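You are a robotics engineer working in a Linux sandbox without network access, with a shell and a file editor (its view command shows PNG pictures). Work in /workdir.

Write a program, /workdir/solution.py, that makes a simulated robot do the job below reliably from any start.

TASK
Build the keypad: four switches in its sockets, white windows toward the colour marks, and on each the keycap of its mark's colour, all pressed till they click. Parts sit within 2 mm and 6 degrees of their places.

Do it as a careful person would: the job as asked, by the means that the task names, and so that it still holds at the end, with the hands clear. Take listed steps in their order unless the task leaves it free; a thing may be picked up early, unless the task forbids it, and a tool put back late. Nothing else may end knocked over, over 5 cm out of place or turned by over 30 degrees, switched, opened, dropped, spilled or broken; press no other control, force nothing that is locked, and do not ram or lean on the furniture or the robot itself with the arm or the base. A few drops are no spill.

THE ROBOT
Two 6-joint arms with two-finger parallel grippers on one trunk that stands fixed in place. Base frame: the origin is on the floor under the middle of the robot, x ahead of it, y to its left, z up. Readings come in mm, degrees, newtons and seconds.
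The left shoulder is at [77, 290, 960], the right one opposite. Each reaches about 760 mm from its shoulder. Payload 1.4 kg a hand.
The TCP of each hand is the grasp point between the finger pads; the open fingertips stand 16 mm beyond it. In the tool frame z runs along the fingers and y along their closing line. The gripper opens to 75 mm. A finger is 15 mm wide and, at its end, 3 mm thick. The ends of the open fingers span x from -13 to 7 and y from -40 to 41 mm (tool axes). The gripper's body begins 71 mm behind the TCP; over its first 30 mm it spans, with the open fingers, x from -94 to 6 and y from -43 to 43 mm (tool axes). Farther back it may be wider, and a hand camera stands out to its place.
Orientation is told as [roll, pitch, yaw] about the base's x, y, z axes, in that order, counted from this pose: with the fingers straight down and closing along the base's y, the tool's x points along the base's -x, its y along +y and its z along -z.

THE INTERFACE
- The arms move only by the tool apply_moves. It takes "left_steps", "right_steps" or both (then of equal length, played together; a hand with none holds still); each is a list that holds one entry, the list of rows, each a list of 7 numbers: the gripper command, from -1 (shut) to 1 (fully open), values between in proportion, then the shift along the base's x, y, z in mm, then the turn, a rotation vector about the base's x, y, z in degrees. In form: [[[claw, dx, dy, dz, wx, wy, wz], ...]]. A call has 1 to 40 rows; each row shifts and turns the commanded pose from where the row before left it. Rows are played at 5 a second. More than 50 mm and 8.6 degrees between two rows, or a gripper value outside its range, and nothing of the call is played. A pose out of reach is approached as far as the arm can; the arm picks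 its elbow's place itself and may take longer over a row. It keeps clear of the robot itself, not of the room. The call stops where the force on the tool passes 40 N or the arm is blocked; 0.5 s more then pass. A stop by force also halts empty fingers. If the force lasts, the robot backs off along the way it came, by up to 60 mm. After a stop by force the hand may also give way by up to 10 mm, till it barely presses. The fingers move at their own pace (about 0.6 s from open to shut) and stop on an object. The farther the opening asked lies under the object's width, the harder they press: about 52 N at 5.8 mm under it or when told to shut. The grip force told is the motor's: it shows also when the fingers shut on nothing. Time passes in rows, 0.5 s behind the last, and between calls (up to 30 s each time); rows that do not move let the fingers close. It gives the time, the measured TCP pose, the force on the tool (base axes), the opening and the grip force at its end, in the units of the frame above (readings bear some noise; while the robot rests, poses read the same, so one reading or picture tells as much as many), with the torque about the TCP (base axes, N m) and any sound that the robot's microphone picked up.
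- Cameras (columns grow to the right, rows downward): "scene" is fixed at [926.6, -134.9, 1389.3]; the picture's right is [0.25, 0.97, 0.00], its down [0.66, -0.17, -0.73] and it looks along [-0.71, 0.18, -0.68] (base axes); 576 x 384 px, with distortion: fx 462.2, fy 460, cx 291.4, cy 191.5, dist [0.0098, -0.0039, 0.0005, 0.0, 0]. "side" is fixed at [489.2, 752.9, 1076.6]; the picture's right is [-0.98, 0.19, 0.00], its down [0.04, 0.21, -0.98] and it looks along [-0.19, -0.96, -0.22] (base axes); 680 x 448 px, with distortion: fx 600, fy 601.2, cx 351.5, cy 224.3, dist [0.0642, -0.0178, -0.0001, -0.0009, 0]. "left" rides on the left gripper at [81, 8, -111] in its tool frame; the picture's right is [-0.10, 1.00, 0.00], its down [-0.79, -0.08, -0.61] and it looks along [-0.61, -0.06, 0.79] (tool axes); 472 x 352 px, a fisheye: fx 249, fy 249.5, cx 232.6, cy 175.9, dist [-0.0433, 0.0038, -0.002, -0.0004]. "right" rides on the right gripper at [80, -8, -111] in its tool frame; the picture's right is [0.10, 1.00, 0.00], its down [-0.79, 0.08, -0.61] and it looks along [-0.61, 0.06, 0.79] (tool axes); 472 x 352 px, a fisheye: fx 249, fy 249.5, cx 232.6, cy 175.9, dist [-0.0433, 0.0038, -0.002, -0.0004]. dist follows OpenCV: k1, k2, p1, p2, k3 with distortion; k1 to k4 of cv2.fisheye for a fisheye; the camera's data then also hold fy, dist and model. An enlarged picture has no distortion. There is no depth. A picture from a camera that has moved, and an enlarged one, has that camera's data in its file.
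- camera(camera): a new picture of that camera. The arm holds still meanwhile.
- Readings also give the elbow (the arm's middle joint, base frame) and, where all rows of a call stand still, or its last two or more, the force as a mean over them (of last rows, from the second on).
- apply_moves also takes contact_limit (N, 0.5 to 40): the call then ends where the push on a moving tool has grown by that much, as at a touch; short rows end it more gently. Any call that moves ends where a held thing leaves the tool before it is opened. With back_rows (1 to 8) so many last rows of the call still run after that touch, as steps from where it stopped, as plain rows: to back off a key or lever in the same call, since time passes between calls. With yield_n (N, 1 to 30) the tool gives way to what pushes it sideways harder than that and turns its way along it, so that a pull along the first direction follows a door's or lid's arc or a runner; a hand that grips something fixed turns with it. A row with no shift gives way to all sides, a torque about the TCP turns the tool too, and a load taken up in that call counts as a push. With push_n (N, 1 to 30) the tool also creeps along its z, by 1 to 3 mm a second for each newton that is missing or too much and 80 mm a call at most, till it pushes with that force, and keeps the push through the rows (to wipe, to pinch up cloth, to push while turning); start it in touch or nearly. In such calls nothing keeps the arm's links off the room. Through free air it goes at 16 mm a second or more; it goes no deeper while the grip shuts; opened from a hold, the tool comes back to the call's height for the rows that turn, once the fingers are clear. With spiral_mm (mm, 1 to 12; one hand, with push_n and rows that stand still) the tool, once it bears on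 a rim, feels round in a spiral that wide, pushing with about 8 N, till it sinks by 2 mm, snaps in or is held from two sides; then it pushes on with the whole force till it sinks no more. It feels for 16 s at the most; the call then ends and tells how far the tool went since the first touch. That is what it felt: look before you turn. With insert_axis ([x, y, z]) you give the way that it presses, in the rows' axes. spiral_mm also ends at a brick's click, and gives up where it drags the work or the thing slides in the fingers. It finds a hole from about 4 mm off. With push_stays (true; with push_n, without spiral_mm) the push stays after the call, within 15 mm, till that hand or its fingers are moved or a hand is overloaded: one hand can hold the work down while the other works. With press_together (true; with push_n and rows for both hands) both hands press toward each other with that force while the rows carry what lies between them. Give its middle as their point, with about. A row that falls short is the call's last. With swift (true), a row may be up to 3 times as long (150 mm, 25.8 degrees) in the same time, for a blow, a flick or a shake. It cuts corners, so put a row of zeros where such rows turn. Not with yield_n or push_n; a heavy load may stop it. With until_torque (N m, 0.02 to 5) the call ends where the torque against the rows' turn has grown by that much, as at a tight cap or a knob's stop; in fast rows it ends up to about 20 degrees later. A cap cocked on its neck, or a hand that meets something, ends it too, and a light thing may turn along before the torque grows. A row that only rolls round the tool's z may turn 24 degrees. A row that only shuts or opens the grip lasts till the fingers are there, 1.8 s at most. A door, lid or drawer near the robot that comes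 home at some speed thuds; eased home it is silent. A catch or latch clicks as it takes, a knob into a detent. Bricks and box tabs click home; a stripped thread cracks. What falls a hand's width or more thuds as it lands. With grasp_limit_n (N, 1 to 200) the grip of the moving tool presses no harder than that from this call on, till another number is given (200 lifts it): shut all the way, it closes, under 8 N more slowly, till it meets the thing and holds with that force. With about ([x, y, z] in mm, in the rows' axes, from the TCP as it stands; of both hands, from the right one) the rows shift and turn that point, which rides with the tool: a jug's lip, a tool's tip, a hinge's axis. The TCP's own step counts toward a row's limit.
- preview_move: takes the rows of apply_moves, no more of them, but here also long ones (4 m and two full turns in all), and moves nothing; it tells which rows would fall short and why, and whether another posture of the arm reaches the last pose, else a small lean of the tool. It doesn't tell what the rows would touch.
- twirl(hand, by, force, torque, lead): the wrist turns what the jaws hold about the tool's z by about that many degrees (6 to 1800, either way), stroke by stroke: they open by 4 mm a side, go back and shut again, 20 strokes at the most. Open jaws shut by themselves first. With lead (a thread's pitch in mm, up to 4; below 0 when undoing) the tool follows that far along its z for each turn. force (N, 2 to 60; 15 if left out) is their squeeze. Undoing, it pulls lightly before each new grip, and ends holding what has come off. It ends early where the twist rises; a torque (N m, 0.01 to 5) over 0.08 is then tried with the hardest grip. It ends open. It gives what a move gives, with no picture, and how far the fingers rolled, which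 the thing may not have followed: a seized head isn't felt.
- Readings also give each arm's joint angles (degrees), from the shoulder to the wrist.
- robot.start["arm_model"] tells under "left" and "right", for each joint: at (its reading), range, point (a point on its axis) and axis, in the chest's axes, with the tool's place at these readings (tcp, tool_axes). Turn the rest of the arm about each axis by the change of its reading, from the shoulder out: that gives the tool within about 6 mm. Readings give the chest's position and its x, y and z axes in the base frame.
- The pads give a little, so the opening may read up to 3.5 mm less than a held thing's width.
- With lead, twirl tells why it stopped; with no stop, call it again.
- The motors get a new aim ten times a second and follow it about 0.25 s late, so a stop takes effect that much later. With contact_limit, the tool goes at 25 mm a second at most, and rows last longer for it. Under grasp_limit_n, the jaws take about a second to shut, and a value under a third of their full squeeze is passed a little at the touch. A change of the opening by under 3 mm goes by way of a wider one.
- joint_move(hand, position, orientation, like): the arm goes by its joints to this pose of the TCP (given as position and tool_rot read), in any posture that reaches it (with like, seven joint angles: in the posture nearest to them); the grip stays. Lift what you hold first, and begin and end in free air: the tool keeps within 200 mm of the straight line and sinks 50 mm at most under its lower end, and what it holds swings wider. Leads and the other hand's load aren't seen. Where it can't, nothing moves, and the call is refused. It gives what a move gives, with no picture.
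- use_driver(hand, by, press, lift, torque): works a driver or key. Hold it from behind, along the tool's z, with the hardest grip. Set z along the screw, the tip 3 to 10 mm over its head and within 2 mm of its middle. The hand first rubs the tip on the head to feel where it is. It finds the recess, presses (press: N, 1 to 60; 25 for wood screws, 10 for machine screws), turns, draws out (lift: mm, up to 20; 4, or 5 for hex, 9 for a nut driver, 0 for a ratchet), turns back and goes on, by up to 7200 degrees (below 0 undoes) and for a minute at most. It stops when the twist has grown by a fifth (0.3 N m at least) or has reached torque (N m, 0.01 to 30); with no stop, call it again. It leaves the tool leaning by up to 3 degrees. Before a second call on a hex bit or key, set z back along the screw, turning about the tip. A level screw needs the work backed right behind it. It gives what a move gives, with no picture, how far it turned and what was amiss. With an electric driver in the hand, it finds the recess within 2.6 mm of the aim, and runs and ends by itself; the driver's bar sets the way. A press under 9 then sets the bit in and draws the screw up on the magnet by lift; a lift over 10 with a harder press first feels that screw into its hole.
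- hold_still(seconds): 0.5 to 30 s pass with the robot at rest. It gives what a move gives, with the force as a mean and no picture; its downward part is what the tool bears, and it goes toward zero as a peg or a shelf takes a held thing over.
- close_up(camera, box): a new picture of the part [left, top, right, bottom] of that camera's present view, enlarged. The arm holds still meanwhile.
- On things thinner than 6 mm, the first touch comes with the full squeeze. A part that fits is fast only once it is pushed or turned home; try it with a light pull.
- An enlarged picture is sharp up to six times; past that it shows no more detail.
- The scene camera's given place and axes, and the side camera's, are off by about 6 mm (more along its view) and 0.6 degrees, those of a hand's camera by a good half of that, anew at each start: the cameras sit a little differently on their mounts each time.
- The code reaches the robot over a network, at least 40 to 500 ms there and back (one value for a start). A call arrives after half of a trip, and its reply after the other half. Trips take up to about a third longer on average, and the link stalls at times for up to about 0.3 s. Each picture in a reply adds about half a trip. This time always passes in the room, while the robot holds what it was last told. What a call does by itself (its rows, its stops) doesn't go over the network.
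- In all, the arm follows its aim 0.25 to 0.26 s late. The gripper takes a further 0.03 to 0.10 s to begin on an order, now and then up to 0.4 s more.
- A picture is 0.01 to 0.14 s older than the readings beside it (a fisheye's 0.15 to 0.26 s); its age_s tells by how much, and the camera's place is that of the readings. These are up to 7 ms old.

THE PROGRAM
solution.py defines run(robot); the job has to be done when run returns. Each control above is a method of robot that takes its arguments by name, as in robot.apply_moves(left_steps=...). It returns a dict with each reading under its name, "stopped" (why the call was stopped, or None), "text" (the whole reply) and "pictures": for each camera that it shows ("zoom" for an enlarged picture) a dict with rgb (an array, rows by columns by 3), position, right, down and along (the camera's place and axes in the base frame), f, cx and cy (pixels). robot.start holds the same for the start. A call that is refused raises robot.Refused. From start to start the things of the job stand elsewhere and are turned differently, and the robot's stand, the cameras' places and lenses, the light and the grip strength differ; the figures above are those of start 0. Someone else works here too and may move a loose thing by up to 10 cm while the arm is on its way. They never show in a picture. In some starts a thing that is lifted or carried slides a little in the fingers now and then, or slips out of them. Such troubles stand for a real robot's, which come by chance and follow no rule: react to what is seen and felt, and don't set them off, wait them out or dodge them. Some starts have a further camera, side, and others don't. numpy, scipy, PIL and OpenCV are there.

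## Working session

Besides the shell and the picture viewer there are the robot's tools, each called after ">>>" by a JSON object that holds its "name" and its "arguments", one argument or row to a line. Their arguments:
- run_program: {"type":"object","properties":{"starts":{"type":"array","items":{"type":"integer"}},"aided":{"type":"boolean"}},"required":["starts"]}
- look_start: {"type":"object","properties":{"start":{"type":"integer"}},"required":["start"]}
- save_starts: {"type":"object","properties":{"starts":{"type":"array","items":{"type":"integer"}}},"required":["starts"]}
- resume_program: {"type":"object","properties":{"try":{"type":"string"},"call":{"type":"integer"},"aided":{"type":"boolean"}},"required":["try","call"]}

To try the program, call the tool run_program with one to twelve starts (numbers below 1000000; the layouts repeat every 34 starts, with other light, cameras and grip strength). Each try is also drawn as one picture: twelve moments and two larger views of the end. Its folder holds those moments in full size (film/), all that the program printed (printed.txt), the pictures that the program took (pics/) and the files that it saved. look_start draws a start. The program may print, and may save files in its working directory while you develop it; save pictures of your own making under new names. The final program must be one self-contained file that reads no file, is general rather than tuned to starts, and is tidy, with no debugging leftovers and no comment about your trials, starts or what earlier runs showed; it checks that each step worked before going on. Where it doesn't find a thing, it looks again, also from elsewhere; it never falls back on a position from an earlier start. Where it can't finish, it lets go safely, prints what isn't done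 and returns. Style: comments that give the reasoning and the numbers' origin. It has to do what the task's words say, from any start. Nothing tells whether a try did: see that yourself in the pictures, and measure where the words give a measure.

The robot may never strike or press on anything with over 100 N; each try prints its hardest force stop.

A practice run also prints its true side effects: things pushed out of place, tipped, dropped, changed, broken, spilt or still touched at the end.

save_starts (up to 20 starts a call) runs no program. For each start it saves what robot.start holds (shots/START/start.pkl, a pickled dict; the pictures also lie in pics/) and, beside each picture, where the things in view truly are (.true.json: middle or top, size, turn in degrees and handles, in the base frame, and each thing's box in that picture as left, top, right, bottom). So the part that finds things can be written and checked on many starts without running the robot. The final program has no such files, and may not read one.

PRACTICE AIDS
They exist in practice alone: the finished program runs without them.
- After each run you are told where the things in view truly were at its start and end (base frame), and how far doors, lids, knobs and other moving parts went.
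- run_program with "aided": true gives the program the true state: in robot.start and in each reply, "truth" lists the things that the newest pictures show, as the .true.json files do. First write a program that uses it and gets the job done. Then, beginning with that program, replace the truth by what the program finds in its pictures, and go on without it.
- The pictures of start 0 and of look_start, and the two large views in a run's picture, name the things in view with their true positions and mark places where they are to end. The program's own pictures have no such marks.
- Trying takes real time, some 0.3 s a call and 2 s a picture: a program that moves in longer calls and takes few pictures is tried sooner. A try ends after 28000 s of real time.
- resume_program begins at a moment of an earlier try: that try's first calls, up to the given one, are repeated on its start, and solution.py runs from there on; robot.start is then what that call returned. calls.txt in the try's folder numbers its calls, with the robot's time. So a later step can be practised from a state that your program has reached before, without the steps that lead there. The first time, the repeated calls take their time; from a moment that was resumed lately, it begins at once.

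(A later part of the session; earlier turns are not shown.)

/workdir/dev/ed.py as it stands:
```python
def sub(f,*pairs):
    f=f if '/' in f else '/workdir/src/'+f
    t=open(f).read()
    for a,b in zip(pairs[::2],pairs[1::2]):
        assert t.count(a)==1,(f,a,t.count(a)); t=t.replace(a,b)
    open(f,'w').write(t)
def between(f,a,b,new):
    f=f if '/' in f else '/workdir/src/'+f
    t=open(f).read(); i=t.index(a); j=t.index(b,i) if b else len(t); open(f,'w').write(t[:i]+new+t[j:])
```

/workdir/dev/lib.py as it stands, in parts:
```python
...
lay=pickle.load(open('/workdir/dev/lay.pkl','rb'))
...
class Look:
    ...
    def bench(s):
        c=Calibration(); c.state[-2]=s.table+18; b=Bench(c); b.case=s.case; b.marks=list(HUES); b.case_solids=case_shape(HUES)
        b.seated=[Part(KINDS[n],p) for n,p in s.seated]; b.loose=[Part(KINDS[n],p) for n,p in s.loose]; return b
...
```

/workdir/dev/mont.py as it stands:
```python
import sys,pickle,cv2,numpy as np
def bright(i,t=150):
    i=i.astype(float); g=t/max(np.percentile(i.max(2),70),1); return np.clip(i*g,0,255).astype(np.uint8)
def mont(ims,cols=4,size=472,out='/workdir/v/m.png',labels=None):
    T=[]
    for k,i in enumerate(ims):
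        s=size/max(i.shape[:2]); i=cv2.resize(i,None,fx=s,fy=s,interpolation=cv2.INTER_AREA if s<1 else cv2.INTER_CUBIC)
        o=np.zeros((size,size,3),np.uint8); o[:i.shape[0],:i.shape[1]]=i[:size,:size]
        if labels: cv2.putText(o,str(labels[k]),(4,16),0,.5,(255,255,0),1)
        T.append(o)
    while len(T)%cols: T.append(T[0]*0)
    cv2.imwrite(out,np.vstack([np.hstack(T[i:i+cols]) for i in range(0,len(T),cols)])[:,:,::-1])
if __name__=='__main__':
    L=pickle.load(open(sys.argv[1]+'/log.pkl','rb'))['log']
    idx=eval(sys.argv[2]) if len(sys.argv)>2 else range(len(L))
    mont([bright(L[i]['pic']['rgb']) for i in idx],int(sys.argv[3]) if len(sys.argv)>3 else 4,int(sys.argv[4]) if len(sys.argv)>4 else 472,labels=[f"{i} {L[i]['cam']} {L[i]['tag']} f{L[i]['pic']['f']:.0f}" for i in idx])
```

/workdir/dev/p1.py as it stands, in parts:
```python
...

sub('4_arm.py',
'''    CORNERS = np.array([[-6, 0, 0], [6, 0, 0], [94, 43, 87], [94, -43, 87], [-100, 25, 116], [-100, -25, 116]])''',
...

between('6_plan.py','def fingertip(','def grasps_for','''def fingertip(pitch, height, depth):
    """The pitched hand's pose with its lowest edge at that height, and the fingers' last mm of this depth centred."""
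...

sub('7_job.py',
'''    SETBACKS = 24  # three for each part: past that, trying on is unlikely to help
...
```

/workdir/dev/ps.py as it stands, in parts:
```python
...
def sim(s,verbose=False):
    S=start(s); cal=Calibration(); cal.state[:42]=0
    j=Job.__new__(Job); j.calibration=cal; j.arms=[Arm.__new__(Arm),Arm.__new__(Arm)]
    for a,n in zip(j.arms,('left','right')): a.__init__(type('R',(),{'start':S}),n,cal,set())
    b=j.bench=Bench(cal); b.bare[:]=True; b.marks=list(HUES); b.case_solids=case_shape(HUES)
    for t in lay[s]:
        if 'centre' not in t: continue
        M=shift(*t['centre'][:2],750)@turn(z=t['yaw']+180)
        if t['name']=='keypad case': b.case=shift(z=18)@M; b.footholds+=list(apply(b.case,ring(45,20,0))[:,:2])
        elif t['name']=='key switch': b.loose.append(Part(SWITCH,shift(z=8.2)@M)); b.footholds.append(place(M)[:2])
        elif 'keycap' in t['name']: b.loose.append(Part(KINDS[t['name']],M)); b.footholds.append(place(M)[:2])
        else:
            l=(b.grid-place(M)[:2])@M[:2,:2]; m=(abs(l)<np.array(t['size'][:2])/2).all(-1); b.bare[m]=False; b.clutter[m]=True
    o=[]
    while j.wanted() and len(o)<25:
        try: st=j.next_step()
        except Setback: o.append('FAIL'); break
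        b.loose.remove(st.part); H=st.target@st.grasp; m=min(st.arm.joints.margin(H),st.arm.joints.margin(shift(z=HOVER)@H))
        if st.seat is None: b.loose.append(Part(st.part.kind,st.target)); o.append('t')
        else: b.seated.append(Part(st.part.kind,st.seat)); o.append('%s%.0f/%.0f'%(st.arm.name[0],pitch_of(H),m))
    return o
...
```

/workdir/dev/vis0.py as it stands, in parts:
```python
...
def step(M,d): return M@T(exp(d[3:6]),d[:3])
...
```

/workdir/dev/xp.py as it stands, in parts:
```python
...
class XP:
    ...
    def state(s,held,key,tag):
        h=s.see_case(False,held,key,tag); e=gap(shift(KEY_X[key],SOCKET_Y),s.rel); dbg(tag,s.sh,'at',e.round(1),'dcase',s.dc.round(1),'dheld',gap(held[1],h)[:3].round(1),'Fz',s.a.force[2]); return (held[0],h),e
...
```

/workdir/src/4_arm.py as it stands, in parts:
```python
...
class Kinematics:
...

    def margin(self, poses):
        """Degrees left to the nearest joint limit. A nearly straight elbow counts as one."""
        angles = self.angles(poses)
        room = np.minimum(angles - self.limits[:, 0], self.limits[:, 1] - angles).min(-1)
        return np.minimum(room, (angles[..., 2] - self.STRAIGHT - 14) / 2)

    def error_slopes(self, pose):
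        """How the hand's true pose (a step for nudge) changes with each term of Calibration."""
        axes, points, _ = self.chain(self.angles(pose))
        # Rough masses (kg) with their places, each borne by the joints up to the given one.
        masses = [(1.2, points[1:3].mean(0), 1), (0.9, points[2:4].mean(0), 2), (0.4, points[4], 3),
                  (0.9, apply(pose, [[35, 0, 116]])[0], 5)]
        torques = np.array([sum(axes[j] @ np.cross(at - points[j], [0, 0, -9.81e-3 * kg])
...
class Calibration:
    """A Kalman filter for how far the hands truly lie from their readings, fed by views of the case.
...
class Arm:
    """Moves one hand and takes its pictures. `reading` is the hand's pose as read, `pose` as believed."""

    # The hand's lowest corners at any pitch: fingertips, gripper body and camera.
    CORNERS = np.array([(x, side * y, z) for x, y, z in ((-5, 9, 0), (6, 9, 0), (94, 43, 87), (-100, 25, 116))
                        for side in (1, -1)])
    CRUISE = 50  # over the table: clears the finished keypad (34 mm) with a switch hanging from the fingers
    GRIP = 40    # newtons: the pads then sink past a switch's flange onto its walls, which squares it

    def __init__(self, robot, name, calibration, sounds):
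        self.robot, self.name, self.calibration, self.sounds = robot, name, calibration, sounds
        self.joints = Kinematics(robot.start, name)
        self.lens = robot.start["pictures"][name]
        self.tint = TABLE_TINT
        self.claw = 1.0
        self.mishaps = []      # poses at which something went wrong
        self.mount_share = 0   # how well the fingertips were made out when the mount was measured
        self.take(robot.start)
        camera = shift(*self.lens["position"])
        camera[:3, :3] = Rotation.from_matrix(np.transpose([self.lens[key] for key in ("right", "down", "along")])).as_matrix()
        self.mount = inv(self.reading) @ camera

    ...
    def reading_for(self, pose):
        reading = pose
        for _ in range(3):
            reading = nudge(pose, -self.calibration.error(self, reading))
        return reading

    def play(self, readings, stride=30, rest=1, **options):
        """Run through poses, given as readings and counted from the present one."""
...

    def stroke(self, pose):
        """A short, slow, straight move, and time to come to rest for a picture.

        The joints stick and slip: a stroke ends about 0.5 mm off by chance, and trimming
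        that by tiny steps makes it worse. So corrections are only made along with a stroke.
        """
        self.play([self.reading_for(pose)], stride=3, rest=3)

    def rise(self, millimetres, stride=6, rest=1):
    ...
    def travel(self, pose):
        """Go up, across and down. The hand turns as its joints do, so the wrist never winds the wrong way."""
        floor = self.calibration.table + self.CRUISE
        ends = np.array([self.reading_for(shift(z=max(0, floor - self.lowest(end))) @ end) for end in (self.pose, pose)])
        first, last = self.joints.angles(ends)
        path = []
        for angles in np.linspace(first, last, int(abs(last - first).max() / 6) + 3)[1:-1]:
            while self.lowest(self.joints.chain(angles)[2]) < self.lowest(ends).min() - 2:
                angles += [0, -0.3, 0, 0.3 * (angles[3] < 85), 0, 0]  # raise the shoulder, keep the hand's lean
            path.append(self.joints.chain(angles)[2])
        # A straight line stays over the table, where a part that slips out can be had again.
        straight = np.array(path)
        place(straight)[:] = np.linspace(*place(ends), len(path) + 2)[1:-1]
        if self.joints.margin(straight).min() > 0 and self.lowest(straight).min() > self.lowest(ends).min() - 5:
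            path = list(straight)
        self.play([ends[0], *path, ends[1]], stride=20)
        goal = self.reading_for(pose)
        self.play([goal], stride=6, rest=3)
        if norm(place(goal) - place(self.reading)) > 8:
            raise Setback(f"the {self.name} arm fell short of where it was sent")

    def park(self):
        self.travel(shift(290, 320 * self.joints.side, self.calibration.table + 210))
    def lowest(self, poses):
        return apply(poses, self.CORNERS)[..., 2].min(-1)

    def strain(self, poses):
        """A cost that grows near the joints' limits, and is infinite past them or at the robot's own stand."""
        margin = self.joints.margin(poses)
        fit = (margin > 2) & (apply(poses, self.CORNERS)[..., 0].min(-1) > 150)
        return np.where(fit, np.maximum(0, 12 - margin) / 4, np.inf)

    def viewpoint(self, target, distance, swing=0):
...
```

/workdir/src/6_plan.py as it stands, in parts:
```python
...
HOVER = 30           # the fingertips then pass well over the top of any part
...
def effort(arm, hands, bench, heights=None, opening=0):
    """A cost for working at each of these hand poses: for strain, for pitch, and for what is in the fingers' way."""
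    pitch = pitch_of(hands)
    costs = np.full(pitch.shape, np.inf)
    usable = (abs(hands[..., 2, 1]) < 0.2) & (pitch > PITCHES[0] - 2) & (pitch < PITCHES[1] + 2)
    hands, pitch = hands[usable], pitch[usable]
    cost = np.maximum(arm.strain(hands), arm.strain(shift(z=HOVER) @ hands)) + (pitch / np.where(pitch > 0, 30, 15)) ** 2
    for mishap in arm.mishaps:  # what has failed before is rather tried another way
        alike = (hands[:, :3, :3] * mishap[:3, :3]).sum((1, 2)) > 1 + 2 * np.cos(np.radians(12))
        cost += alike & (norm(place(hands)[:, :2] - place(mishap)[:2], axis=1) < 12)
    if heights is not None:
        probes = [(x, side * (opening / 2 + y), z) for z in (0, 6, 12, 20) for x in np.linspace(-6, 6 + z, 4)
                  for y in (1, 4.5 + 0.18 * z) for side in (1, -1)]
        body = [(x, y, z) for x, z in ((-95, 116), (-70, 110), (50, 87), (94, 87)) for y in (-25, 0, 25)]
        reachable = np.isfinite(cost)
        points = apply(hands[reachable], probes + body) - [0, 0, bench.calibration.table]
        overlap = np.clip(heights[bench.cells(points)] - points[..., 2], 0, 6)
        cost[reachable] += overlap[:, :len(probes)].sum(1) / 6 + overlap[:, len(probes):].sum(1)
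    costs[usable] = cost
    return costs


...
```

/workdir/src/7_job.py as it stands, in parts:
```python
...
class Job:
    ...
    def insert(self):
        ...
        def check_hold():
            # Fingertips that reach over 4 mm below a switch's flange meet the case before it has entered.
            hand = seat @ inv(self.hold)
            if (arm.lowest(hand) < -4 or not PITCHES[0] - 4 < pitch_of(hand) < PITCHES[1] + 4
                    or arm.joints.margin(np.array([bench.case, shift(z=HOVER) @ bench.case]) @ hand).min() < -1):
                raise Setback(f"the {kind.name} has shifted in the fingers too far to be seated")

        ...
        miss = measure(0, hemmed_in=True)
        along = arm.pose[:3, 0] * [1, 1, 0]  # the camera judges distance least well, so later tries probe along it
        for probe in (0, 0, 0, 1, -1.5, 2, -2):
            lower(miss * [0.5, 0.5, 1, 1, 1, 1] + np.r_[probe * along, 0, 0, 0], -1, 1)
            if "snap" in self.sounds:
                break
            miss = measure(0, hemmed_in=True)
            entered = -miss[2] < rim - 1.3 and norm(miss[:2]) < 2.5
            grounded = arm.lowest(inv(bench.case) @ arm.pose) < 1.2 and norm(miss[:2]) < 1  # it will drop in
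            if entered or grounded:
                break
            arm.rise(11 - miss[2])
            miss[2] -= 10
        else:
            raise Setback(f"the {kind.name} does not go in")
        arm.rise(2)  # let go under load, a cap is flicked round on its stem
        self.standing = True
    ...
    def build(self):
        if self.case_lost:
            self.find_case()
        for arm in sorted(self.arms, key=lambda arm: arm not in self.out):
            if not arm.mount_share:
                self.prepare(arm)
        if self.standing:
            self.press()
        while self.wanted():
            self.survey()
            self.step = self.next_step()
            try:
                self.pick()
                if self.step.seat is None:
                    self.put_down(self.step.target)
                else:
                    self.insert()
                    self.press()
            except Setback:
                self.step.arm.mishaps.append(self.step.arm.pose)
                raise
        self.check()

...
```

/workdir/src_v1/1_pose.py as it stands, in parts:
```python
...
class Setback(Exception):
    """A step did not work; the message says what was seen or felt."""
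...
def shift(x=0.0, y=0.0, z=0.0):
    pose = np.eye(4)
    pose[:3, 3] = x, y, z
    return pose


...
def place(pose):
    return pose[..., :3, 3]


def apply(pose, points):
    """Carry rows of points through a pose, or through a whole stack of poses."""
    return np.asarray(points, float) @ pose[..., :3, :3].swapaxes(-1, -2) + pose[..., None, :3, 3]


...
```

```bash
cd /workdir/dev; sed -i "s/if 'centre' not in t: continue/if 'yaw' not in t: continue/" ps.py; cat > p2.py <<'E'
from ed import *
sub('4_arm.py','''    def margin(self, poses):
        """Degrees left to the nearest joint limit. A nearly straight elbow counts as one."""
        angles = self.angles(poses)
        room = np.minimum(angles - self.limits[:, 0], self.limits[:, 1] - angles).min(-1)
        return np.minimum(room, (angles[..., 2] - self.STRAIGHT - 14) / 2)
''','''    def margin(self, poses, offsets=0):
        """Degrees left to the nearest joint limit, where the joints read too low by these offsets.

        A straight elbow counts as a limit, with 3 mm of reach to the degree: so far the wrist
        moves when the hand is turned by a degree about its fingertips.
        """
        angles = self.angles(poses)
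        reach = (self.UPPER_ARM + self.FOREARM) * (1 - np.cos(np.radians(angles[..., 2] - self.STRAIGHT) / 2))
        room = np.minimum(angles - offsets - self.limits[:, 0], self.limits[:, 1] - angles + offsets).min(-1)
        return np.minimum(room, reach / 3)
''','''    GRIP = 40    # newtons: the pads then sink past a switch's flange onto its walls, which squares it
''','''    GRIP = 40    # newtons: firm against slipping, since the pads bear on little more than a switch's flange
    STAND = 200  # nearer the robot than this x, preview_move finds the hand's corners too close to its stand
''','''        self.mishaps = []      # poses at which something went wrong
''','''        self.mishaps = []      # poses at which something went wrong, each with a cost for going there again
''','''    def stroke(self, pose):
''','''    def stroke(self, pose, stride=3):
''','''        self.play([self.reading_for(pose)], stride=3, rest=3)
''','''        goal = self.reading_for(pose)
        self.play([goal], stride, rest=3)
        if "out of reach" in self.reply["text"] and norm(place(goal) - place(self.reading)) > 4:
            self.mishaps.append((pose, 10))
            raise Setback(f"the {self.name} arm does not reach where it was sent")
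''','''        goal = self.reading_for(pose)
        self.play([goal], stride=6, rest=3)
        if norm(place(goal) - place(self.reading)) > 8:
            raise Setback(f"the {self.name} arm fell short of where it was sent")
''','''        self.stroke(pose, stride=6)
''','''    def strain(self, poses):
        """A cost that grows near the joints' limits, and is infinite past them or at the robot's own stand."""
        margin = self.joints.margin(poses)
        fit = (margin > 2) & (apply(poses, self.CORNERS)[..., 0].min(-1) > 150)
        return np.where(fit, np.maximum(0, 12 - margin) / 4, np.inf)
''','''    def margin(self, poses):
        return self.joints.margin(poses, self.calibration.state[Calibration.TERMS[self.name]][:6])

    def strain(self, poses):
        """A cost that grows near the joints' limits, and is infinite past them or at the robot's own stand."""
        margin = self.margin(poses)
        costs = np.maximum(0, 12 - margin) / 4
        for pose, cost in self.mishaps:  # what has failed before is rather tried another way
            alike = (poses[:, :3, :3] * pose[:3, :3]).sum((1, 2)) > 1 + 2 * np.cos(np.radians(13))
            costs += cost * (alike & (norm(place(poses)[:, :2] - place(pose)[:2], axis=1) < 15))
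        return np.where((margin > 3) & (apply(poses, self.CORNERS)[..., 0].min(-1) > self.STAND), costs, np.inf)
''')
between('6_plan.py','    for mishap in arm.mishaps:','    if heights is not None:','')
sub('7_job.py','arm.mishaps.append(self.step.arm.pose)','arm.mishaps.append((self.step.arm.pose, 1))',
'or arm.joints.margin(np.array([bench.case, shift(z=HOVER) @ bench.case]) @ hand).min() < -1):','or arm.margin(np.array([bench.case, shift(z=26) @ bench.case]) @ hand).min() < 0.1):',
'arm.lowest(inv(bench.case) @ arm.pose) < 1.2 and','arm.lowest(inv(bench.case) @ arm.pose) < 2.2 and')
E
python3 p2.py; time python3 ps.py
```

```text
0 r0/22 r10/29 l20/11 t r5/12 r0/23 r20/42 l25/11 r35/56
1 l0/46 l20/35 t l0/50 t l-5/46 l0/46 l5/46 l15/44 t l-5/44
2 l5/13 l10/14 r5/3 t l20/16 l10/14 l15/15 l20/35 l20/16
3 r0/16 r10/16 l30/17 t r0/17 r0/15 r0/16 r15/15 r25/16
4 r25/19 l35/10 l20/5 t l-5/9 l-5/8 l-5/8 l-5/7 l40/10
5 l0/13 l10/13 r15/23 t r10/13 l0/13 l-5/12 l15/13 l30/20
6 r10/13 r15/14 t r20/15 t r25/16 r20/15 r25/16 r25/32 t r15/14
7 l0/24 l5/24 l0/39 t l0/33 r0/23 l0/40 l0/39 r10/30
8 r20/42 t r0/14 t r5/14 FAIL
9 l20/14 l20/11 l25/12 t l30/13 l20/14 l20/11 l30/13 l35/20
10 l0/37 l0/40 r15/30 l-10/35 l0/38 l0/37 l20/19 r40/60
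11 r-5/9 r35/29 t r15/14 l45/18 r30/28 r35/25 r35/27 l45/12
12 l0/38 l0/37 l0/40 r-5/13 l0/30 l0/34 l0/37 l-5/30
13 l20/15 t l5/13 t l10/13 t l15/14 l5/13 l10/13 l15/14 l20/15
14 l0/17 l-5/17 t l0/28 t l0/34 l20/47 l20/58 l25/59 t l0/17
15 l30/11 l35/12 t r-10/10 t r35/12 r25/11 r-5/6 l35/12 r45/15
16 r10/19 r20/24 l35/26 t r15/11 l20/17 l20/11 l25/12 l30/13
17 r40/12 r45/14 r45/9 t r45/5 r40/12 r45/13 r45/9 r45/4
18 l0/40 t l0/39 t l0/36 t l0/32 l0/39 l20/51 r35/37 r40/53
19 l5/16 t l5/12 t l10/13 t l15/13 l0/12 l10/13 l15/13 l30/35
20 l0/22 l0/26 l0/27 l30/16 l0/27 l15/18 l25/30 r30/15
21 l0/14 l0/20 l-5/20 t l0/32 l0/32 l0/26 l0/14 l20/46
22 t l20/13 l40/34 t l30/15 t l35/16 l20/13 l25/14 l30/15 l35/16
23 r0/33 r20/45 l30/35 t r0/22 r0/30 r0/33 l5/13 r10/34
24 l5/17 l10/18 l10/12 r0/6 l10/18 l15/13 l20/26 r15/6
25 l0/23 l10/29 t l0/11 t l20/31 l0/17 l5/12 r15/12 r25/14
26 l0/18 l0/24 l0/30 r15/19 l0/30 l0/24 r0/18 l20/46
27 r0/15 r0/19 r0/19 t r0/18 l5/15 l10/16 l15/17 l30/33
28 r0/23 r35/25 t r0/24 t l5/15 r0/20 l5/15 l15/16 r40/21
29 l0/13 r30/15 t l10/14 t l15/15 l5/13 l10/14 l15/15 l25/36
30 l5/40 r25/12 t l0/25 r40/20 l20/41 r20/11 r25/12 r30/13
31 l0/15 r0/21 l5/16 t r0/23 l0/16 r0/20 l15/18 r30/24
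32 l5/15 l10/16 r15/13 t l20/18 l5/15 l15/23 l20/18 l35/46
33 l10/16 l15/17 t l20/18 t l20/12 l10/16 l15/17 l20/12 l35/39
real	0m25.308s
user	0m48.370s
sys	0m1.087s
```

```bash
cd /workdir/dev; python3 -c "
from lib import *
for s in (8,17): print([(t['name'][:5],t['centre'][:2],t['yaw']) for t in lay[s] if 'key' in t['name'] and 'yaw' in t])
xs=sorted((t['centre'][0],t['centre'][1],s,t['name']) for s in lay for t in lay[s] if 'key' in t['name'] and 'yaw' in t); print(xs[:14]); print(xs[-6:])
print(sorted((t['centre'][0],s) for s in lay for t in lay[s] if t['name']=='keypad case'))
"
```

```text
[('keypa', [466.0, -99.0], -120.0), ('key s', [329.0, 166.0], -99.0), ('key s', [222.0, 142.0], 88.0), ('key s', [546.0, 82.0], 5.0), ('key s', [566.0, 47.0], 164.0), ('green', [360.0, 54.0], 171.0), ('red k', [402.0, -57.0], -19.0), ('blue ', [445.0, -27.0], 41.0), ('yello', [357.0, -4.0], -87.0)]
[('keypa', [575.0, 37.0], 72.0), ('key s', [413.0, -27.0], -50.0), ('key s', [509.0, -58.0], -69.0), ('key s', [354.0, 8.0], 34.0), ('key s', [464.0, 49.0], -22.0), ('green', [434.0, 83.0], 166.0), ('red k', [320.0, -43.0], 170.0), ('blue ', [277.0, -63.0], 22.0), ('yello', [462.0, -107.0], 55.0)]
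[(222.0, 142.0, 8, 'key switch'), (245.0, 93.0, 10, 'green keycap'), (273.0, 85.0, 26, 'key switch'), (277.0, -63.0, 17, 'blue keycap'), (289.0, 260.0, 10, 'key switch'), (295.0, 101.0, 29, 'red keycap'), (295.0, 197.0, 12, 'red keycap'), (296.0, 200.0, 26, 'red keycap'), (300.0, 33.0, 26, 'green keycap'), (303.0, 85.0, 25, 'green keycap'), (303.0, 109.0, 2, 'blue keycap'), (305.0, 79.0, 12, 'keypad case'), (308.0, 105.0, 31, 'key switch'), (312.0, 76.0, 0, 'key switch')]
[(629.0, 58.0, 32, 'blue keycap'), (630.0, -13.0, 28, 'yellow keycap'), (632.0, 55.0, 2, 'key switch'), (639.0, -30.0, 11, 'key switch'), (647.0, 5.0, 15, 'blue keycap'), (650.0, 104.0, 4, 'blue keycap')]
[(305.0, 12), (316.0, 1), (342.0, 7), (347.0, 10), (370.0, 18), (383.0, 26), (392.0, 23), (408.0, 31), (417.0, 28), (425.0, 30), (428.0, 27), (431.0, 0), (434.0, 21), (436.0, 25), (444.0, 5), (444.0, 32), (449.0, 14), (449.0, 24), (463.0, 19), (464.0, 2), (466.0, 8), (472.0, 20), (479.0, 16), (482.0, 29), (486.0, 3), (486.0, 13), (488.0, 4), (489.0, 11), (497.0, 33), (508.0, 6), (516.0, 9), (526.0, 15), (532.0, 22), (575.0, 17)]
```

```bash
cd /workdir/dev; cat > p2.py <<'E'
from ed import *
sub('4_arm.py','''    STAND = 200  # nearer the robot than this x, preview_move finds the hand's corners too close to its stand
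''','''    STAND = 170  # preview_move bars the hand's corners at the robot's own stand from x = 170 to 190, by posture
''','''        margin = self.margin(poses)
        costs = np.maximum(0, 12 - margin) / 4
''','''        margin, room = self.margin(poses), apply(poses, self.CORNERS[4:])[..., 0].min(-1) - self.STAND
        costs = np.maximum(0, 12 - margin) / 4 + np.maximum(0, 35 - room) / 6
''','(margin > 3) & (apply(poses, self.CORNERS)[..., 0].min(-1) > self.STAND)','(margin > 3) & (room > 0)')
E
python3 p2.py; python3 ps.py | egrep "^(8|17|10|26|12|1) "; python3 build.py rec.py trace.py
```

```text
1 l0/46 l20/35 t l0/50 t l-5/46 l0/46 l5/46 l15/44 t l-5/44
8 r20/42 t r0/14 t r5/14 t r10/15 r0/14 r0/19 r5/14 r10/15
10 l0/37 l0/40 r15/30 l-5/37 l0/38 l0/37 l20/19 r35/53
12 l0/38 l0/37 l5/38 r-5/13 l0/30 l0/34 l0/37 l15/36
17 r40/12 r45/14 r45/9 t r45/5 r40/12 r45/13 r45/9 r45/4
26 l0/18 l0/24 l0/30 r15/19 l0/30 l0/24 r0/18 l20/46
1613 lines
```

>>> {"name": "run_program", "arguments": {
  "starts": [8,17,10,12,26,15,11,22],
  "aided": true
}}

```text
start 8: the program ran to its end; ended at 1234 s after 622 calls; force stops 0; side effects: none; picture: runs/023_start8/film.png
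truly, at the start (base frame, mm): keypad case middle [466.0, -99.0, 759.0], turned -120.0 degrees; key switch middle [329.0, 166.0, 759.0], turned -99.0 degrees; key switch middle [222.0, 142.0, 759.0], turned 88.0 degrees; key switch middle [546.0, 82.0, 759.0], turned 5.0 degrees; key switch middle [566.0, 47.0, 759.0], turned 164.0 degrees; green keycap middle [360.0, 54.0, 755.0], turned 171.0 degrees; red keycap middle [402.0, -57.0, 755.0], turned -19.0 degrees; blue keycap middle [445.0, -27.0, 755.0], turned 41.0 degrees; yellow keycap middle [357.0, -4.0, 755.0], turned -87.0 degrees; switch holder middle [465.0, 34.0, 754.0], turned -45.0 degrees; antistatic brush middle [510.0, 194.0, 758.0], turned -37.0 degrees; red circuit board middle [449.0, 279.0, 753.0], turned -45.0 degrees; parts tray middle [613.0, 111.0, 758.0], turned -45.0 degrees; heat key middle [651.0, 179.0, 770.0], slid to -0.0 (shut 0.0, open 2.0); screen warmer middle [645.0, 292.0, 761.0], turned -45.0 degrees
truly, at the end (base frame, mm): keypad case middle [469.0, -100.0, 759.0], turned -121.0 degrees; key switch middle [461.0, -128.0, 769.0], turned -121.0 degrees; key switch middle [490.0, -79.0, 769.0], turned -121.0 degrees; key switch middle [470.0, -111.0, 769.0], turned -121.0 degrees; key switch middle [480.0, -95.0, 769.0], turned -121.0 degrees; green keycap middle [490.0, -79.0, 779.0], turned 150.0 degrees; red keycap middle [480.0, -95.0, 779.0], turned -30.0 degrees; blue keycap middle [470.0, -111.0, 779.0], turned 149.0 degrees; yellow keycap middle [461.0, -128.0, 779.0], turned -121.0 degrees; red circuit board middle [449.0, 279.0, 753.0], turned -45.0 degrees; tweezer leg middle [205.0, 542.0, 755.0], turned to -0.0 degrees (shut 0.0, open 4.0); pair of tweezers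 middle [198.0, 554.0, 755.0], turned -89.0 degrees; test key middle [503.0, 469.0, 768.0], slid to -0.0 (shut 0.0, open 2.0); antistatic brush middle [510.0, 194.0, 758.0], turned -37.0 degrees; battery tester middle [503.0, 504.0, 759.0], turned -45.0 degrees; inner frame middle [237.0, 601.0, 757.0], turned -78.0 degrees
truly, parts that move: heat key slides from 0 (shut) to 2 (open) mm: -0 at the start, -0 to -0 on the way, -0 at the end; test key slides from 0 (shut) to 2 (open) mm: -0 at the start, -0 to -0 on the way, -0 at the end; top pedestal drawer slides from 0 (shut) to 455 (open) mm: 0 at the start, 0 to 0 on the way, 0 at the end; tweezer leg turns from 0 (shut) to 4 (open) degrees: -0 at the start, -0 to -0 on the way, -0 at the end
Setback: the switch is not where it was
Setback: the right arm does not reach where it was sent
Setback: the left arm does not reach where it was sent
Setback: the left arm does not reach where it was sent
Setback: the right arm does not reach where it was sent
Setback: the left arm does not reach where it was sent
Setback: the left arm does not reach where it was sent
Setback: the right arm does not reach where it was sent
Setback: the left arm does not reach where it was sent
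Setback: the left arm does not reach where it was sent
All four switches and keycaps are home.

start 17: the program ran to its end; ended at 963 s after 507 calls; force stops 0; side effects: none; picture: runs/023_start17/film.png
truly, at the start (base frame, mm): keypad case middle [575.0, 37.0, 759.0], turned 72.0 degrees; key switch middle [413.0, -27.0, 759.0], turned -50.0 degrees; key switch middle [509.0, -58.0, 759.0], turned -69.0 degrees; key switch middle [354.0, 8.0, 759.0], turned 34.0 degrees; key switch middle [464.0, 49.0, 759.0], turned -22.0 degrees; green keycap middle [434.0, 83.0, 755.0], turned 166.0 degrees; red keycap middle [320.0, -43.0, 755.0], turned 170.0 degrees; blue keycap middle [277.0, -63.0, 755.0], turned 22.0 degrees; yellow keycap middle [462.0, -107.0, 755.0], turned 55.0 degrees; switch holder middle [423.0, -76.0, 754.0], turned -135.0 degrees; parts tray middle [500.0, -224.0, 758.0], turned -135.0 degrees; antistatic brush middle [583.0, -122.0, 758.0], turned -127.0 degrees; heat key middle [568.0, -262.0, 770.0], slid to -0.0 (shut 0.0, open 2.0)
truly, at the end (base frame, mm): keypad case middle [576.0, 34.0, 759.0], turned 73.0 degrees; key switch middle [566.0, 27.0, 769.0], turned 73.0 degrees; key switch middle [578.0, 64.0, 769.0], turned 73.0 degrees; key switch middle [561.0, 9.0, 769.0], turned 73.0 degrees; key switch middle [572.0, 45.0, 769.0], turned 74.0 degrees; green keycap middle [561.0, 9.0, 779.0], turned -107.0 degrees; red keycap middle [566.0, 27.0, 779.0], turned 164.0 degrees; blue keycap middle [572.0, 45.0, 779.0], turned -17.0 degrees; yellow keycap middle [578.0, 64.0, 779.0], turned 164.0 degrees; parts tray middle [500.0, -224.0, 758.0], turned -135.0 degrees; heat key middle [568.0,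 -262.0, 770.0], slid to -0.0 (shut 0.0, open 2.0); switch holder middle [423.0, -76.0, 754.0], turned -135.0 degrees; antistatic brush middle [583.0, -122.0, 758.0], turned -127.0 degrees; screen warmer middle [681.0, -256.0, 761.0], turned -135.0 degrees
truly, parts that move: heat key slides from 0 (shut) to 2 (open) mm: -0 at the start, -0 to -0 on the way, -0 at the end; top pedestal drawer slides from 0 (shut) to 455 (open) mm: 0 at the start, 0 to 0 on the way, 0 at the end; tweezer leg turns from 0 (shut) to 4 (open) degrees: -0 at the start, -0 to -0 on the way, -0 at the end
All four switches and keycaps are home.

start 10: the program ran to its end; ended at 772 s after 473 calls; force stops 0; side effects: none; picture: runs/023_start10/film.png
truly, at the start (base frame, mm): keypad case middle [347.0, 41.0, 759.0], turned -139.0 degrees; key switch middle [289.0, 260.0, 759.0], turned 149.0 degrees; key switch middle [489.0, 83.0, 759.0], turned -120.0 degrees; key switch middle [428.0, 167.0, 759.0], turned 51.0 degrees; key switch middle [486.0, -22.0, 759.0], turned -126.0 degrees; green keycap middle [245.0, 93.0, 755.0], turned 53.0 degrees; red keycap middle [413.0, -5.0, 755.0], turned -151.0 degrees; blue keycap middle [549.0, 77.0, 755.0], turned -50.0 degrees; yellow keycap middle [448.0, 106.0, 755.0], turned 132.0 degrees; antistatic brush middle [475.0, 229.0, 758.0], turned -37.0 degrees; switch holder middle [430.0, 69.0, 754.0], turned -45.0 degrees; red circuit board middle [414.0, 315.0, 753.0], turned -45.0 degrees; parts tray middle [578.0, 146.0, 758.0], turned -45.0 degrees; heat key middle [616.0, 214.0, 770.0], slid to -0.0 (shut 0.0, open 2.0); screen warmer middle [610.0, 327.0, 761.0], turned -45.0 degrees; test key middle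 [467.0, 504.0, 768.0], slid to -0.0 (shut 0.0, open 2.0)
truly, at the end (base frame, mm): keypad case middle [349.0, 36.0, 759.0], turned -143.0 degrees; key switch middle [376.0, 47.0, 769.0], turned -142.0 degrees; key switch middle [346.0, 24.0, 769.0], turned -143.0 degrees; key switch middle [330.0, 13.0, 769.0], turned -143.0 degrees; key switch middle [361.0, 36.0, 769.0], turned -143.0 degrees; green keycap middle [376.0, 47.0, 779.0], turned -52.0 degrees; red keycap middle [361.0, 36.0, 779.0], turned 38.0 degrees; blue keycap middle [346.0, 24.0, 779.0], turned 126.0 degrees; yellow keycap middle [330.0, 13.0, 779.0], turned 37.0 degrees; red circuit board middle [414.0, 315.0, 753.0], turned -45.0 degrees; antistatic brush middle [475.0, 229.0, 758.0], turned -37.0 degrees; test key middle [467.0, 504.0, 768.0], slid to -0.0 (shut 0.0, open 2.0); battery tester middle [468.0, 539.0, 759.0], turned -45.0 degrees; tweezer leg middle [169.0, 578.0, 755.0], turned to -0.0 degrees (shut 0.0, open 4.0); pair of tweezers middle [163.0, 589.0, 755.0], turned -89.0 degrees; switch holder middle [430.0, 69.0, 754.0], turned -45.0 degrees
truly, parts that move: heat key slides from 0 (shut) to 2 (open) mm: -0 at the start, -0 to -0 on the way, -0 at the end; test key slides from 0 (shut) to 2 (open) mm: -0 at the start, -0 to -0 on the way, -0 at the end; top pedestal drawer slides from 0 (shut) to 455 (open) mm: 0 at the start, 0 to 0 on the way, 0 at the end; tweezer leg turns from 0 (shut) to 4 (open) degrees: -0 at the start, -0 to -0 on the way, -0 at the end
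Setback: the blue keycap does not go in
All four switches and keycaps are home.

start 12: the program ran to its end; ended at 721 s after 449 calls; force stops 0; side effects: none; picture: runs/023_start12/film.png
truly, at the start (base frame, mm): keypad case middle [305.0, 79.0, 759.0], turned 51.0 degrees; key switch middle [353.0, 202.0, 759.0], turned 26.0 degrees; key switch middle [487.0, 77.0, 759.0], turned -104.0 degrees; key switch middle [372.0, 150.0, 759.0], turned -176.0 degrees; key switch middle [461.0, -41.0, 759.0], turned 101.0 degrees; green keycap middle [469.0, 164.0, 755.0], turned 107.0 degrees; red keycap middle [295.0, 197.0, 755.0], turned 43.0 degrees; blue keycap middle [429.0, -4.0, 755.0], turned -32.0 degrees; yellow keycap middle [376.0, -27.0, 755.0], turned 14.0 degrees; red circuit board middle [414.0, 315.0, 753.0], turned -45.0 degrees; antistatic brush middle [475.0, 229.0, 758.0], turned -37.0 degrees; switch holder middle [430.0, 69.0, 754.0], turned -45.0 degrees; parts tray middle [578.0, 147.0, 758.0], turned -45.0 degrees; heat key middle [616.0, 214.0, 770.0], slid to -0.0 (shut 0.0, open 2.0); screen warmer middle [610.0, 327.0, 761.0], turned -45.0 degrees; test key middle [467.0, 504.0, 768.0], slid to -0.0 (shut 0.0, open 2.0)
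truly, at the end (base frame, mm): keypad case middle [305.0, 79.0, 759.0], turned 50.0 degrees; key switch middle [318.0, 105.0, 769.0], turned 50.0 degrees; key switch middle [281.0, 61.0, 769.0], turned 50.0 degrees; key switch middle [306.0, 91.0, 769.0], turned 50.0 degrees; key switch middle [293.0, 76.0, 769.0], turned 50.0 degrees; green keycap middle [281.0, 61.0, 779.0], turned 49.0 degrees; red keycap middle [293.0, 76.0, 779.0], turned 140.0 degrees; blue keycap middle [306.0, 91.0, 779.0], turned -130.0 degrees; yellow keycap middle [318.0, 105.0, 779.0], turned -130.0 degrees; red circuit board middle [414.0, 315.0, 753.0], turned -45.0 degrees; antistatic brush middle [475.0, 229.0, 758.0], turned -37.0 degrees; test key middle [467.0, 504.0, 768.0], slid to -0.0 (shut 0.0, open 2.0); battery tester middle [468.0, 539.0, 759.0], turned -45.0 degrees; switch holder middle [430.0, 69.0, 754.0], turned -45.0 degrees; tweezer leg middle [169.0, 578.0, 755.0], turned to -0.0 degrees (shut 0.0, open 4.0); pair of tweezers middle [163.0, 589.0, 755.0], turned -89.0 degrees
truly, parts that move: heat key slides from 0 (shut) to 2 (open) mm: -0 at the start, -0 to -0 on the way, -0 at the end; test key slides from 0 (shut) to 2 (open) mm: -0 at the start, -0 to -0 on the way, -0 at the end; top pedestal drawer slides from 0 (shut) to 455 (open) mm: 0 at the start, 0 to 0 on the way, 0 at the end; tweezer leg turns from 0 (shut) to 4 (open) degrees: -0 at the start, -0 to -0 on the way, -0 at the end
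Setback: the switch is not where it was
All four switches and keycaps are home.

start 26: the program ran to its end; ended at 731 s after 416 calls; force stops 0; side effects: none; picture: runs/023_start26/film.png
truly, at the start (base frame, mm): keypad case middle [383.0, 32.0, 759.0], turned -45.0 degrees; key switch middle [421.0, 143.0, 759.0], turned 81.0 degrees; key switch middle [481.0, 121.0, 759.0], turned 52.0 degrees; key switch middle [273.0, 85.0, 759.0], turned 117.0 degrees; key switch middle [400.0, 222.0, 759.0], turned -4.0 degrees; green keycap middle [300.0, 33.0, 755.0], turned -109.0 degrees; red keycap middle [296.0, 200.0, 755.0], turned -40.0 degrees; blue keycap middle [512.0, 5.0, 755.0], turned -5.0 degrees; yellow keycap middle [345.0, -13.0, 755.0], turned -125.0 degrees; red circuit board middle [414.0, 315.0, 753.0], turned -45.0 degrees; antistatic brush middle [475.0, 229.0, 758.0], turned -37.0 degrees; switch holder middle [430.0, 69.0, 754.0], turned -45.0 degrees; parts tray middle [578.0, 146.0, 758.0], turned -45.0 degrees; heat key middle [616.0, 214.0, 770.0], slid to -0.0 (shut 0.0, open 2.0); screen warmer middle [610.0, 327.0, 761.0], turned -45.0 degrees; test key middle [467.0, 504.0, 768.0], slid to -0.0 (shut 0.0, open 2.0)
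truly, at the end (base frame, mm): keypad case middle [382.0, 31.0, 759.0], turned -45.0 degrees; key switch middle [394.0, 29.0, 769.0], turned -45.0 degrees; key switch middle [380.0, 43.0, 769.0], turned -44.0 degrees; key switch middle [407.0, 16.0, 769.0], turned -45.0 degrees; key switch middle [367.0, 56.0, 769.0], turned -44.0 degrees; green keycap middle [367.0, 56.0, 779.0], turned 135.0 degrees; red keycap middle [380.0, 43.0, 779.0], turned -135.0 degrees; blue keycap middle [394.0, 29.0, 779.0], turned -45.0 degrees; yellow keycap middle [407.0, 16.0, 779.0], turned -132.0 degrees; red circuit board middle [414.0, 315.0, 753.0], turned -45.0 degrees; antistatic brush middle [475.0, 229.0, 758.0], turned -37.0 degrees; test key middle [467.0, 504.0, 768.0], slid to -0.0 (shut 0.0, open 2.0); battery tester middle [468.0, 539.0, 759.0], turned -45.0 degrees; tweezer leg middle [169.0, 578.0, 755.0], turned to -0.0 degrees (shut 0.0, open 4.0); pair of tweezers middle [163.0, 589.0, 755.0], turned -89.0 degrees; switch holder middle [430.0, 69.0, 754.0], turned -45.0 degrees
truly, parts that move: heat key slides from 0 (shut) to 2 (open) mm: -0 at the start, -0 to -0 on the way, -0 at the end; test key slides from 0 (shut) to 2 (open) mm: -0 at the start, -0 to -0 on the way, -0 at the end; top pedestal drawer slides from 0 (shut) to 455 (open) mm: 0 at the start, 0 to 0 on the way, 0 at the end; tweezer leg turns from 0 (shut) to 4 (open) degrees: -0 at the start, -0 to -0 on the way, -0 at the end
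All four switches and keycaps are home.

start 15: the program ran to its end; ended at 1357 s after 751 calls; force stops 0; side effects: none; picture: runs/023_start15/film.png
truly, at the start (base frame, mm): keypad case middle [526.0, -92.0, 759.0], turned -47.0 degrees; key switch middle [426.0, 147.0, 759.0], turned -91.0 degrees; key switch middle [493.0, 94.0, 759.0], turned -36.0 degrees; key switch middle [555.0, 116.0, 759.0], turned -171.0 degrees; key switch middle [613.0, -98.0, 759.0], turned -60.0 degrees; green keycap middle [441.0, 99.0, 755.0], turned -123.0 degrees; red keycap middle [507.0, 133.0, 755.0], turned -142.0 degrees; blue keycap middle [647.0, 5.0, 755.0], turned -57.0 degrees; yellow keycap middle [424.0, -12.0, 755.0], turned -105.0 degrees; pair of tweezers middle [304.0, 519.0, 755.0], turned -89.0 degrees; tweezer leg middle [311.0, 507.0, 755.0], turned to -0.0 degrees (shut 0.0, open 4.0); swivel cap middle [304.0, 586.0, 758.0], turned to -0.0 degrees (shut 0.0, open 360.0); inner frame middle [343.0, 566.0, 757.0], turned -78.0 degrees; flex contact pad middle [263.0, 650.0, 783.0], turned to 1.5 degrees (shut 0.0, open 50.0); ribbon loop middle [229.0, 649.0, 781.0], turned to -0.0 degrees (shut 0.0, open 50.0); ribbon cable middle [210.0, 644.0, 777.0], turned to 0.1 degrees (shut 0.0, open 50.0)
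truly, at the end (base frame, mm): keypad case middle [527.0, -91.0, 759.0], turned -46.0 degrees; key switch middle [513.0, -65.0, 769.0], turned -47.0 degrees; key switch middle [526.0, -79.0, 769.0], turned -46.0 degrees; key switch middle [539.0, -93.0, 769.0], turned -46.0 degrees; key switch middle [552.0, -107.0, 769.0], turned -47.0 degrees; green keycap middle [513.0, -65.0, 779.0], turned 133.0 degrees; red keycap middle [526.0, -79.0, 779.0], turned -136.0 degrees; blue keycap middle [539.0, -93.0, 779.0], turned -138.0 degrees; yellow keycap middle [552.0, -107.0, 779.0], turned -137.0 degrees; pair of tweezers middle [304.0, 519.0, 755.0], turned -89.0 degrees; tweezer leg middle [311.0, 507.0, 755.0], turned to -0.0 degrees (shut 0.0, open 4.0); inner frame middle [343.0, 566.0, 757.0], turned -78.0 degrees; swivel cap middle [304.0, 586.0, 758.0], turned to -0.0 degrees (shut 0.0, open 360.0); red circuit board middle [555.0, 244.0, 753.0], turned -45.0 degrees; red screwdriver middle [320.0, 643.0, 757.0], turned -106.0 degrees; flex contact pad middle [263.0, 650.0, 783.0], turned to 1.5 degrees (shut 0.0, open 50.0)
truly, parts that move: tweezer leg turns from 0 (shut) to 4 (open) degrees: -0 at the start, -0 to -0 on the way, -0 at the end; swivel cap turns from 0 (shut) to 360 (open) degrees: -0 at the start, -0 to -0 on the way, -0 at the end; flex contact pad turns from 0 (shut) to 50 (open) degrees: 1.5 at the start, 1.5 to 1.5 on the way, 1.5 at the end; ribbon loop turns from 0 (shut) to 50 (open) degrees: -0 at the start, -0 to -0 on the way, -0 at the end; ribbon cable turns from 0 (shut) to 50 (open) degrees: 0.1 at the start, 0.1 to 0.1 on the way, 0.1 at the end; test key slides from 0 (shut) to 2 (open) mm: -0 at the start, -0 to -0 on the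 way, -0 at the end; heat key slides from 0 (shut) to 2 (open) mm: -0 at the start, -0 to -0 on the way, -0 at the end; top pedestal drawer slides from 0 (shut) to 455 (open) mm: 0 at the start, 0 to 0 on the way, 0 at the end
Setback: the switch is not in its place
Setback: the switch is not in its place
Setback: the fingers do not get round the blue keycap
Setback: the fingers do not get round the blue keycap
Setback: the fingers do not get round the blue keycap
Setback: the fingers do not get round the blue keycap
Setback: the fingers do not get round the blue keycap
Setback: the fingers do not get round the blue keycap
Setback: the fingers do not get round the blue keycap
Setback: the fingers do not get round the blue keycap
Setback: the fingers do not get round the blue keycap
All four switches and keycaps are home.

start 11: the program ran to its end; ended at 947 s after 560 calls; force stops 0; side effects: none; picture: runs/023_start11/film.png
truly, at the start (base frame, mm): keypad case middle [489.0, -80.0, 759.0], turned -92.0 degrees; key switch middle [639.0, -30.0, 759.0], turned -22.0 degrees; key switch middle [603.0, -125.0, 759.0], turned -67.0 degrees; key switch middle [415.0, -24.0, 759.0], turned -21.0 degrees; key switch middle [521.0, 96.0, 759.0], turned -122.0 degrees; green keycap middle [600.0, -28.0, 755.0], turned 19.0 degrees; red keycap middle [483.0, 115.0, 755.0], turned 170.0 degrees; blue keycap middle [566.0, 115.0, 755.0], turned -70.0 degrees; yellow keycap middle [500.0, 37.0, 755.0], turned -98.0 degrees; switch holder middle [553.0, -55.0, 754.0], turned -90.0 degrees
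truly, at the end (base frame, mm): keypad case middle [491.0, -81.0, 759.0], turned -93.0 degrees; key switch middle [500.0, -53.0, 769.0], turned -94.0 degrees; key switch middle [499.0, -72.0, 769.0], turned -93.0 degrees; key switch middle [497.0, -91.0, 769.0], turned -93.0 degrees; key switch middle [496.0, -110.0, 769.0], turned -93.0 degrees; green keycap middle [500.0, -53.0, 779.0], turned 87.0 degrees; red keycap middle [499.0, -72.0, 779.0], turned 177.0 degrees; blue keycap middle [497.0, -91.0, 779.0], turned -93.0 degrees; yellow keycap middle [496.0, -110.0, 779.0], turned -4.0 degrees; switch holder middle [553.0, -55.0, 754.0], turned -90.0 degrees
truly, parts that move: heat key slides from 0 (shut) to 2 (open) mm: -0 at the start, -0 to -0 on the way, -0 at the end; top pedestal drawer slides from 0 (shut) to 455 (open) mm: 0 at the start, 0 to 0 on the way, 0 at the end
Setback: the switch is not where it was
All four switches and keycaps are home.

start 22: the program ran to its end; ended at 907 s after 527 calls; force stops 0; side effects: none; picture: runs/023_start22/film.png
truly, at the start (base frame, mm): keypad case middle [532.0, 7.0, 759.0], turned 124.0 degrees; key switch middle [405.0, 165.0, 759.0], turned -82.0 degrees; key switch middle [597.0, 106.0, 759.0], turned -136.0 degrees; key switch middle [626.0, 134.0, 759.0], turned 42.0 degrees; key switch middle [564.0, 163.0, 759.0], turned 32.0 degrees; green keycap middle [414.0, 253.0, 755.0], turned 14.0 degrees; red keycap middle [337.0, 197.0, 755.0], turned -136.0 degrees; blue keycap middle [355.0, 241.0, 755.0], turned 176.0 degrees; yellow keycap middle [385.0, 205.0, 755.0], turned 11.0 degrees; red circuit board middle [520.0, 350.0, 753.0], turned -45.0 degrees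; switch holder middle [536.0, 105.0, 754.0], turned -45.0 degrees; antistatic brush middle [581.0, 264.0, 758.0], turned -37.0 degrees; parts tray middle [684.0, 182.0, 758.0], turned -45.0 degrees; pair of tweezers middle [269.0, 625.0, 755.0], turned -89.0 degrees; tweezer leg middle [275.0, 613.0, 755.0], turned to -0.0 degrees (shut 0.0, open 4.0); test key middle [573.0, 540.0, 768.0], slid to -0.0 (shut 0.0, open 2.0)
truly, at the end (base frame, mm): keypad case middle [532.0, 6.0, 759.0], turned 125.0 degrees; key switch middle [510.0, 25.0, 769.0], turned 125.0 degrees; key switch middle [521.0, 10.0, 769.0], turned 126.0 degrees; key switch middle [543.0, -22.0, 769.0], turned 125.0 degrees; key switch middle [532.0, -6.0, 769.0], turned 125.0 degrees; green keycap middle [543.0, -22.0, 779.0], turned 36.0 degrees; red keycap middle [532.0, -6.0, 779.0], turned 125.0 degrees; blue keycap middle [521.0, 10.0, 779.0], turned 33.0 degrees; yellow keycap middle [510.0, 25.0, 779.0], turned -56.0 degrees; red circuit board middle [520.0, 350.0, 753.0], turned -45.0 degrees; pair of tweezers middle [269.0, 625.0, 755.0], turned -89.0 degrees; tweezer leg middle [275.0, 613.0, 755.0], turned to -0.0 degrees (shut 0.0, open 4.0); antistatic brush middle [581.0, 264.0, 758.0], turned -37.0 degrees; switch holder middle [536.0, 105.0, 754.0], turned -45.0 degrees; test key middle [573.0, 540.0, 768.0], slid to -0.0 (shut 0.0, open 2.0); inner frame middle [308.0, 672.0, 757.0], turned -78.0 degrees
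truly, parts that move: tweezer leg turns from 0 (shut) to 4 (open) degrees: -0 at the start, -0 to -0 on the way, -0 at the end; test key slides from 0 (shut) to 2 (open) mm: -0 at the start, -0 to -0 on the way, -0 at the end; heat key slides from 0 (shut) to 2 (open) mm: -0 at the start, -0 to -0 on the way, -0 at the end; top pedestal drawer slides from 0 (shut) to 455 (open) mm: 0 at the start, 0 to 0 on the way, 0 at the end
All four switches and keycaps are home.
```

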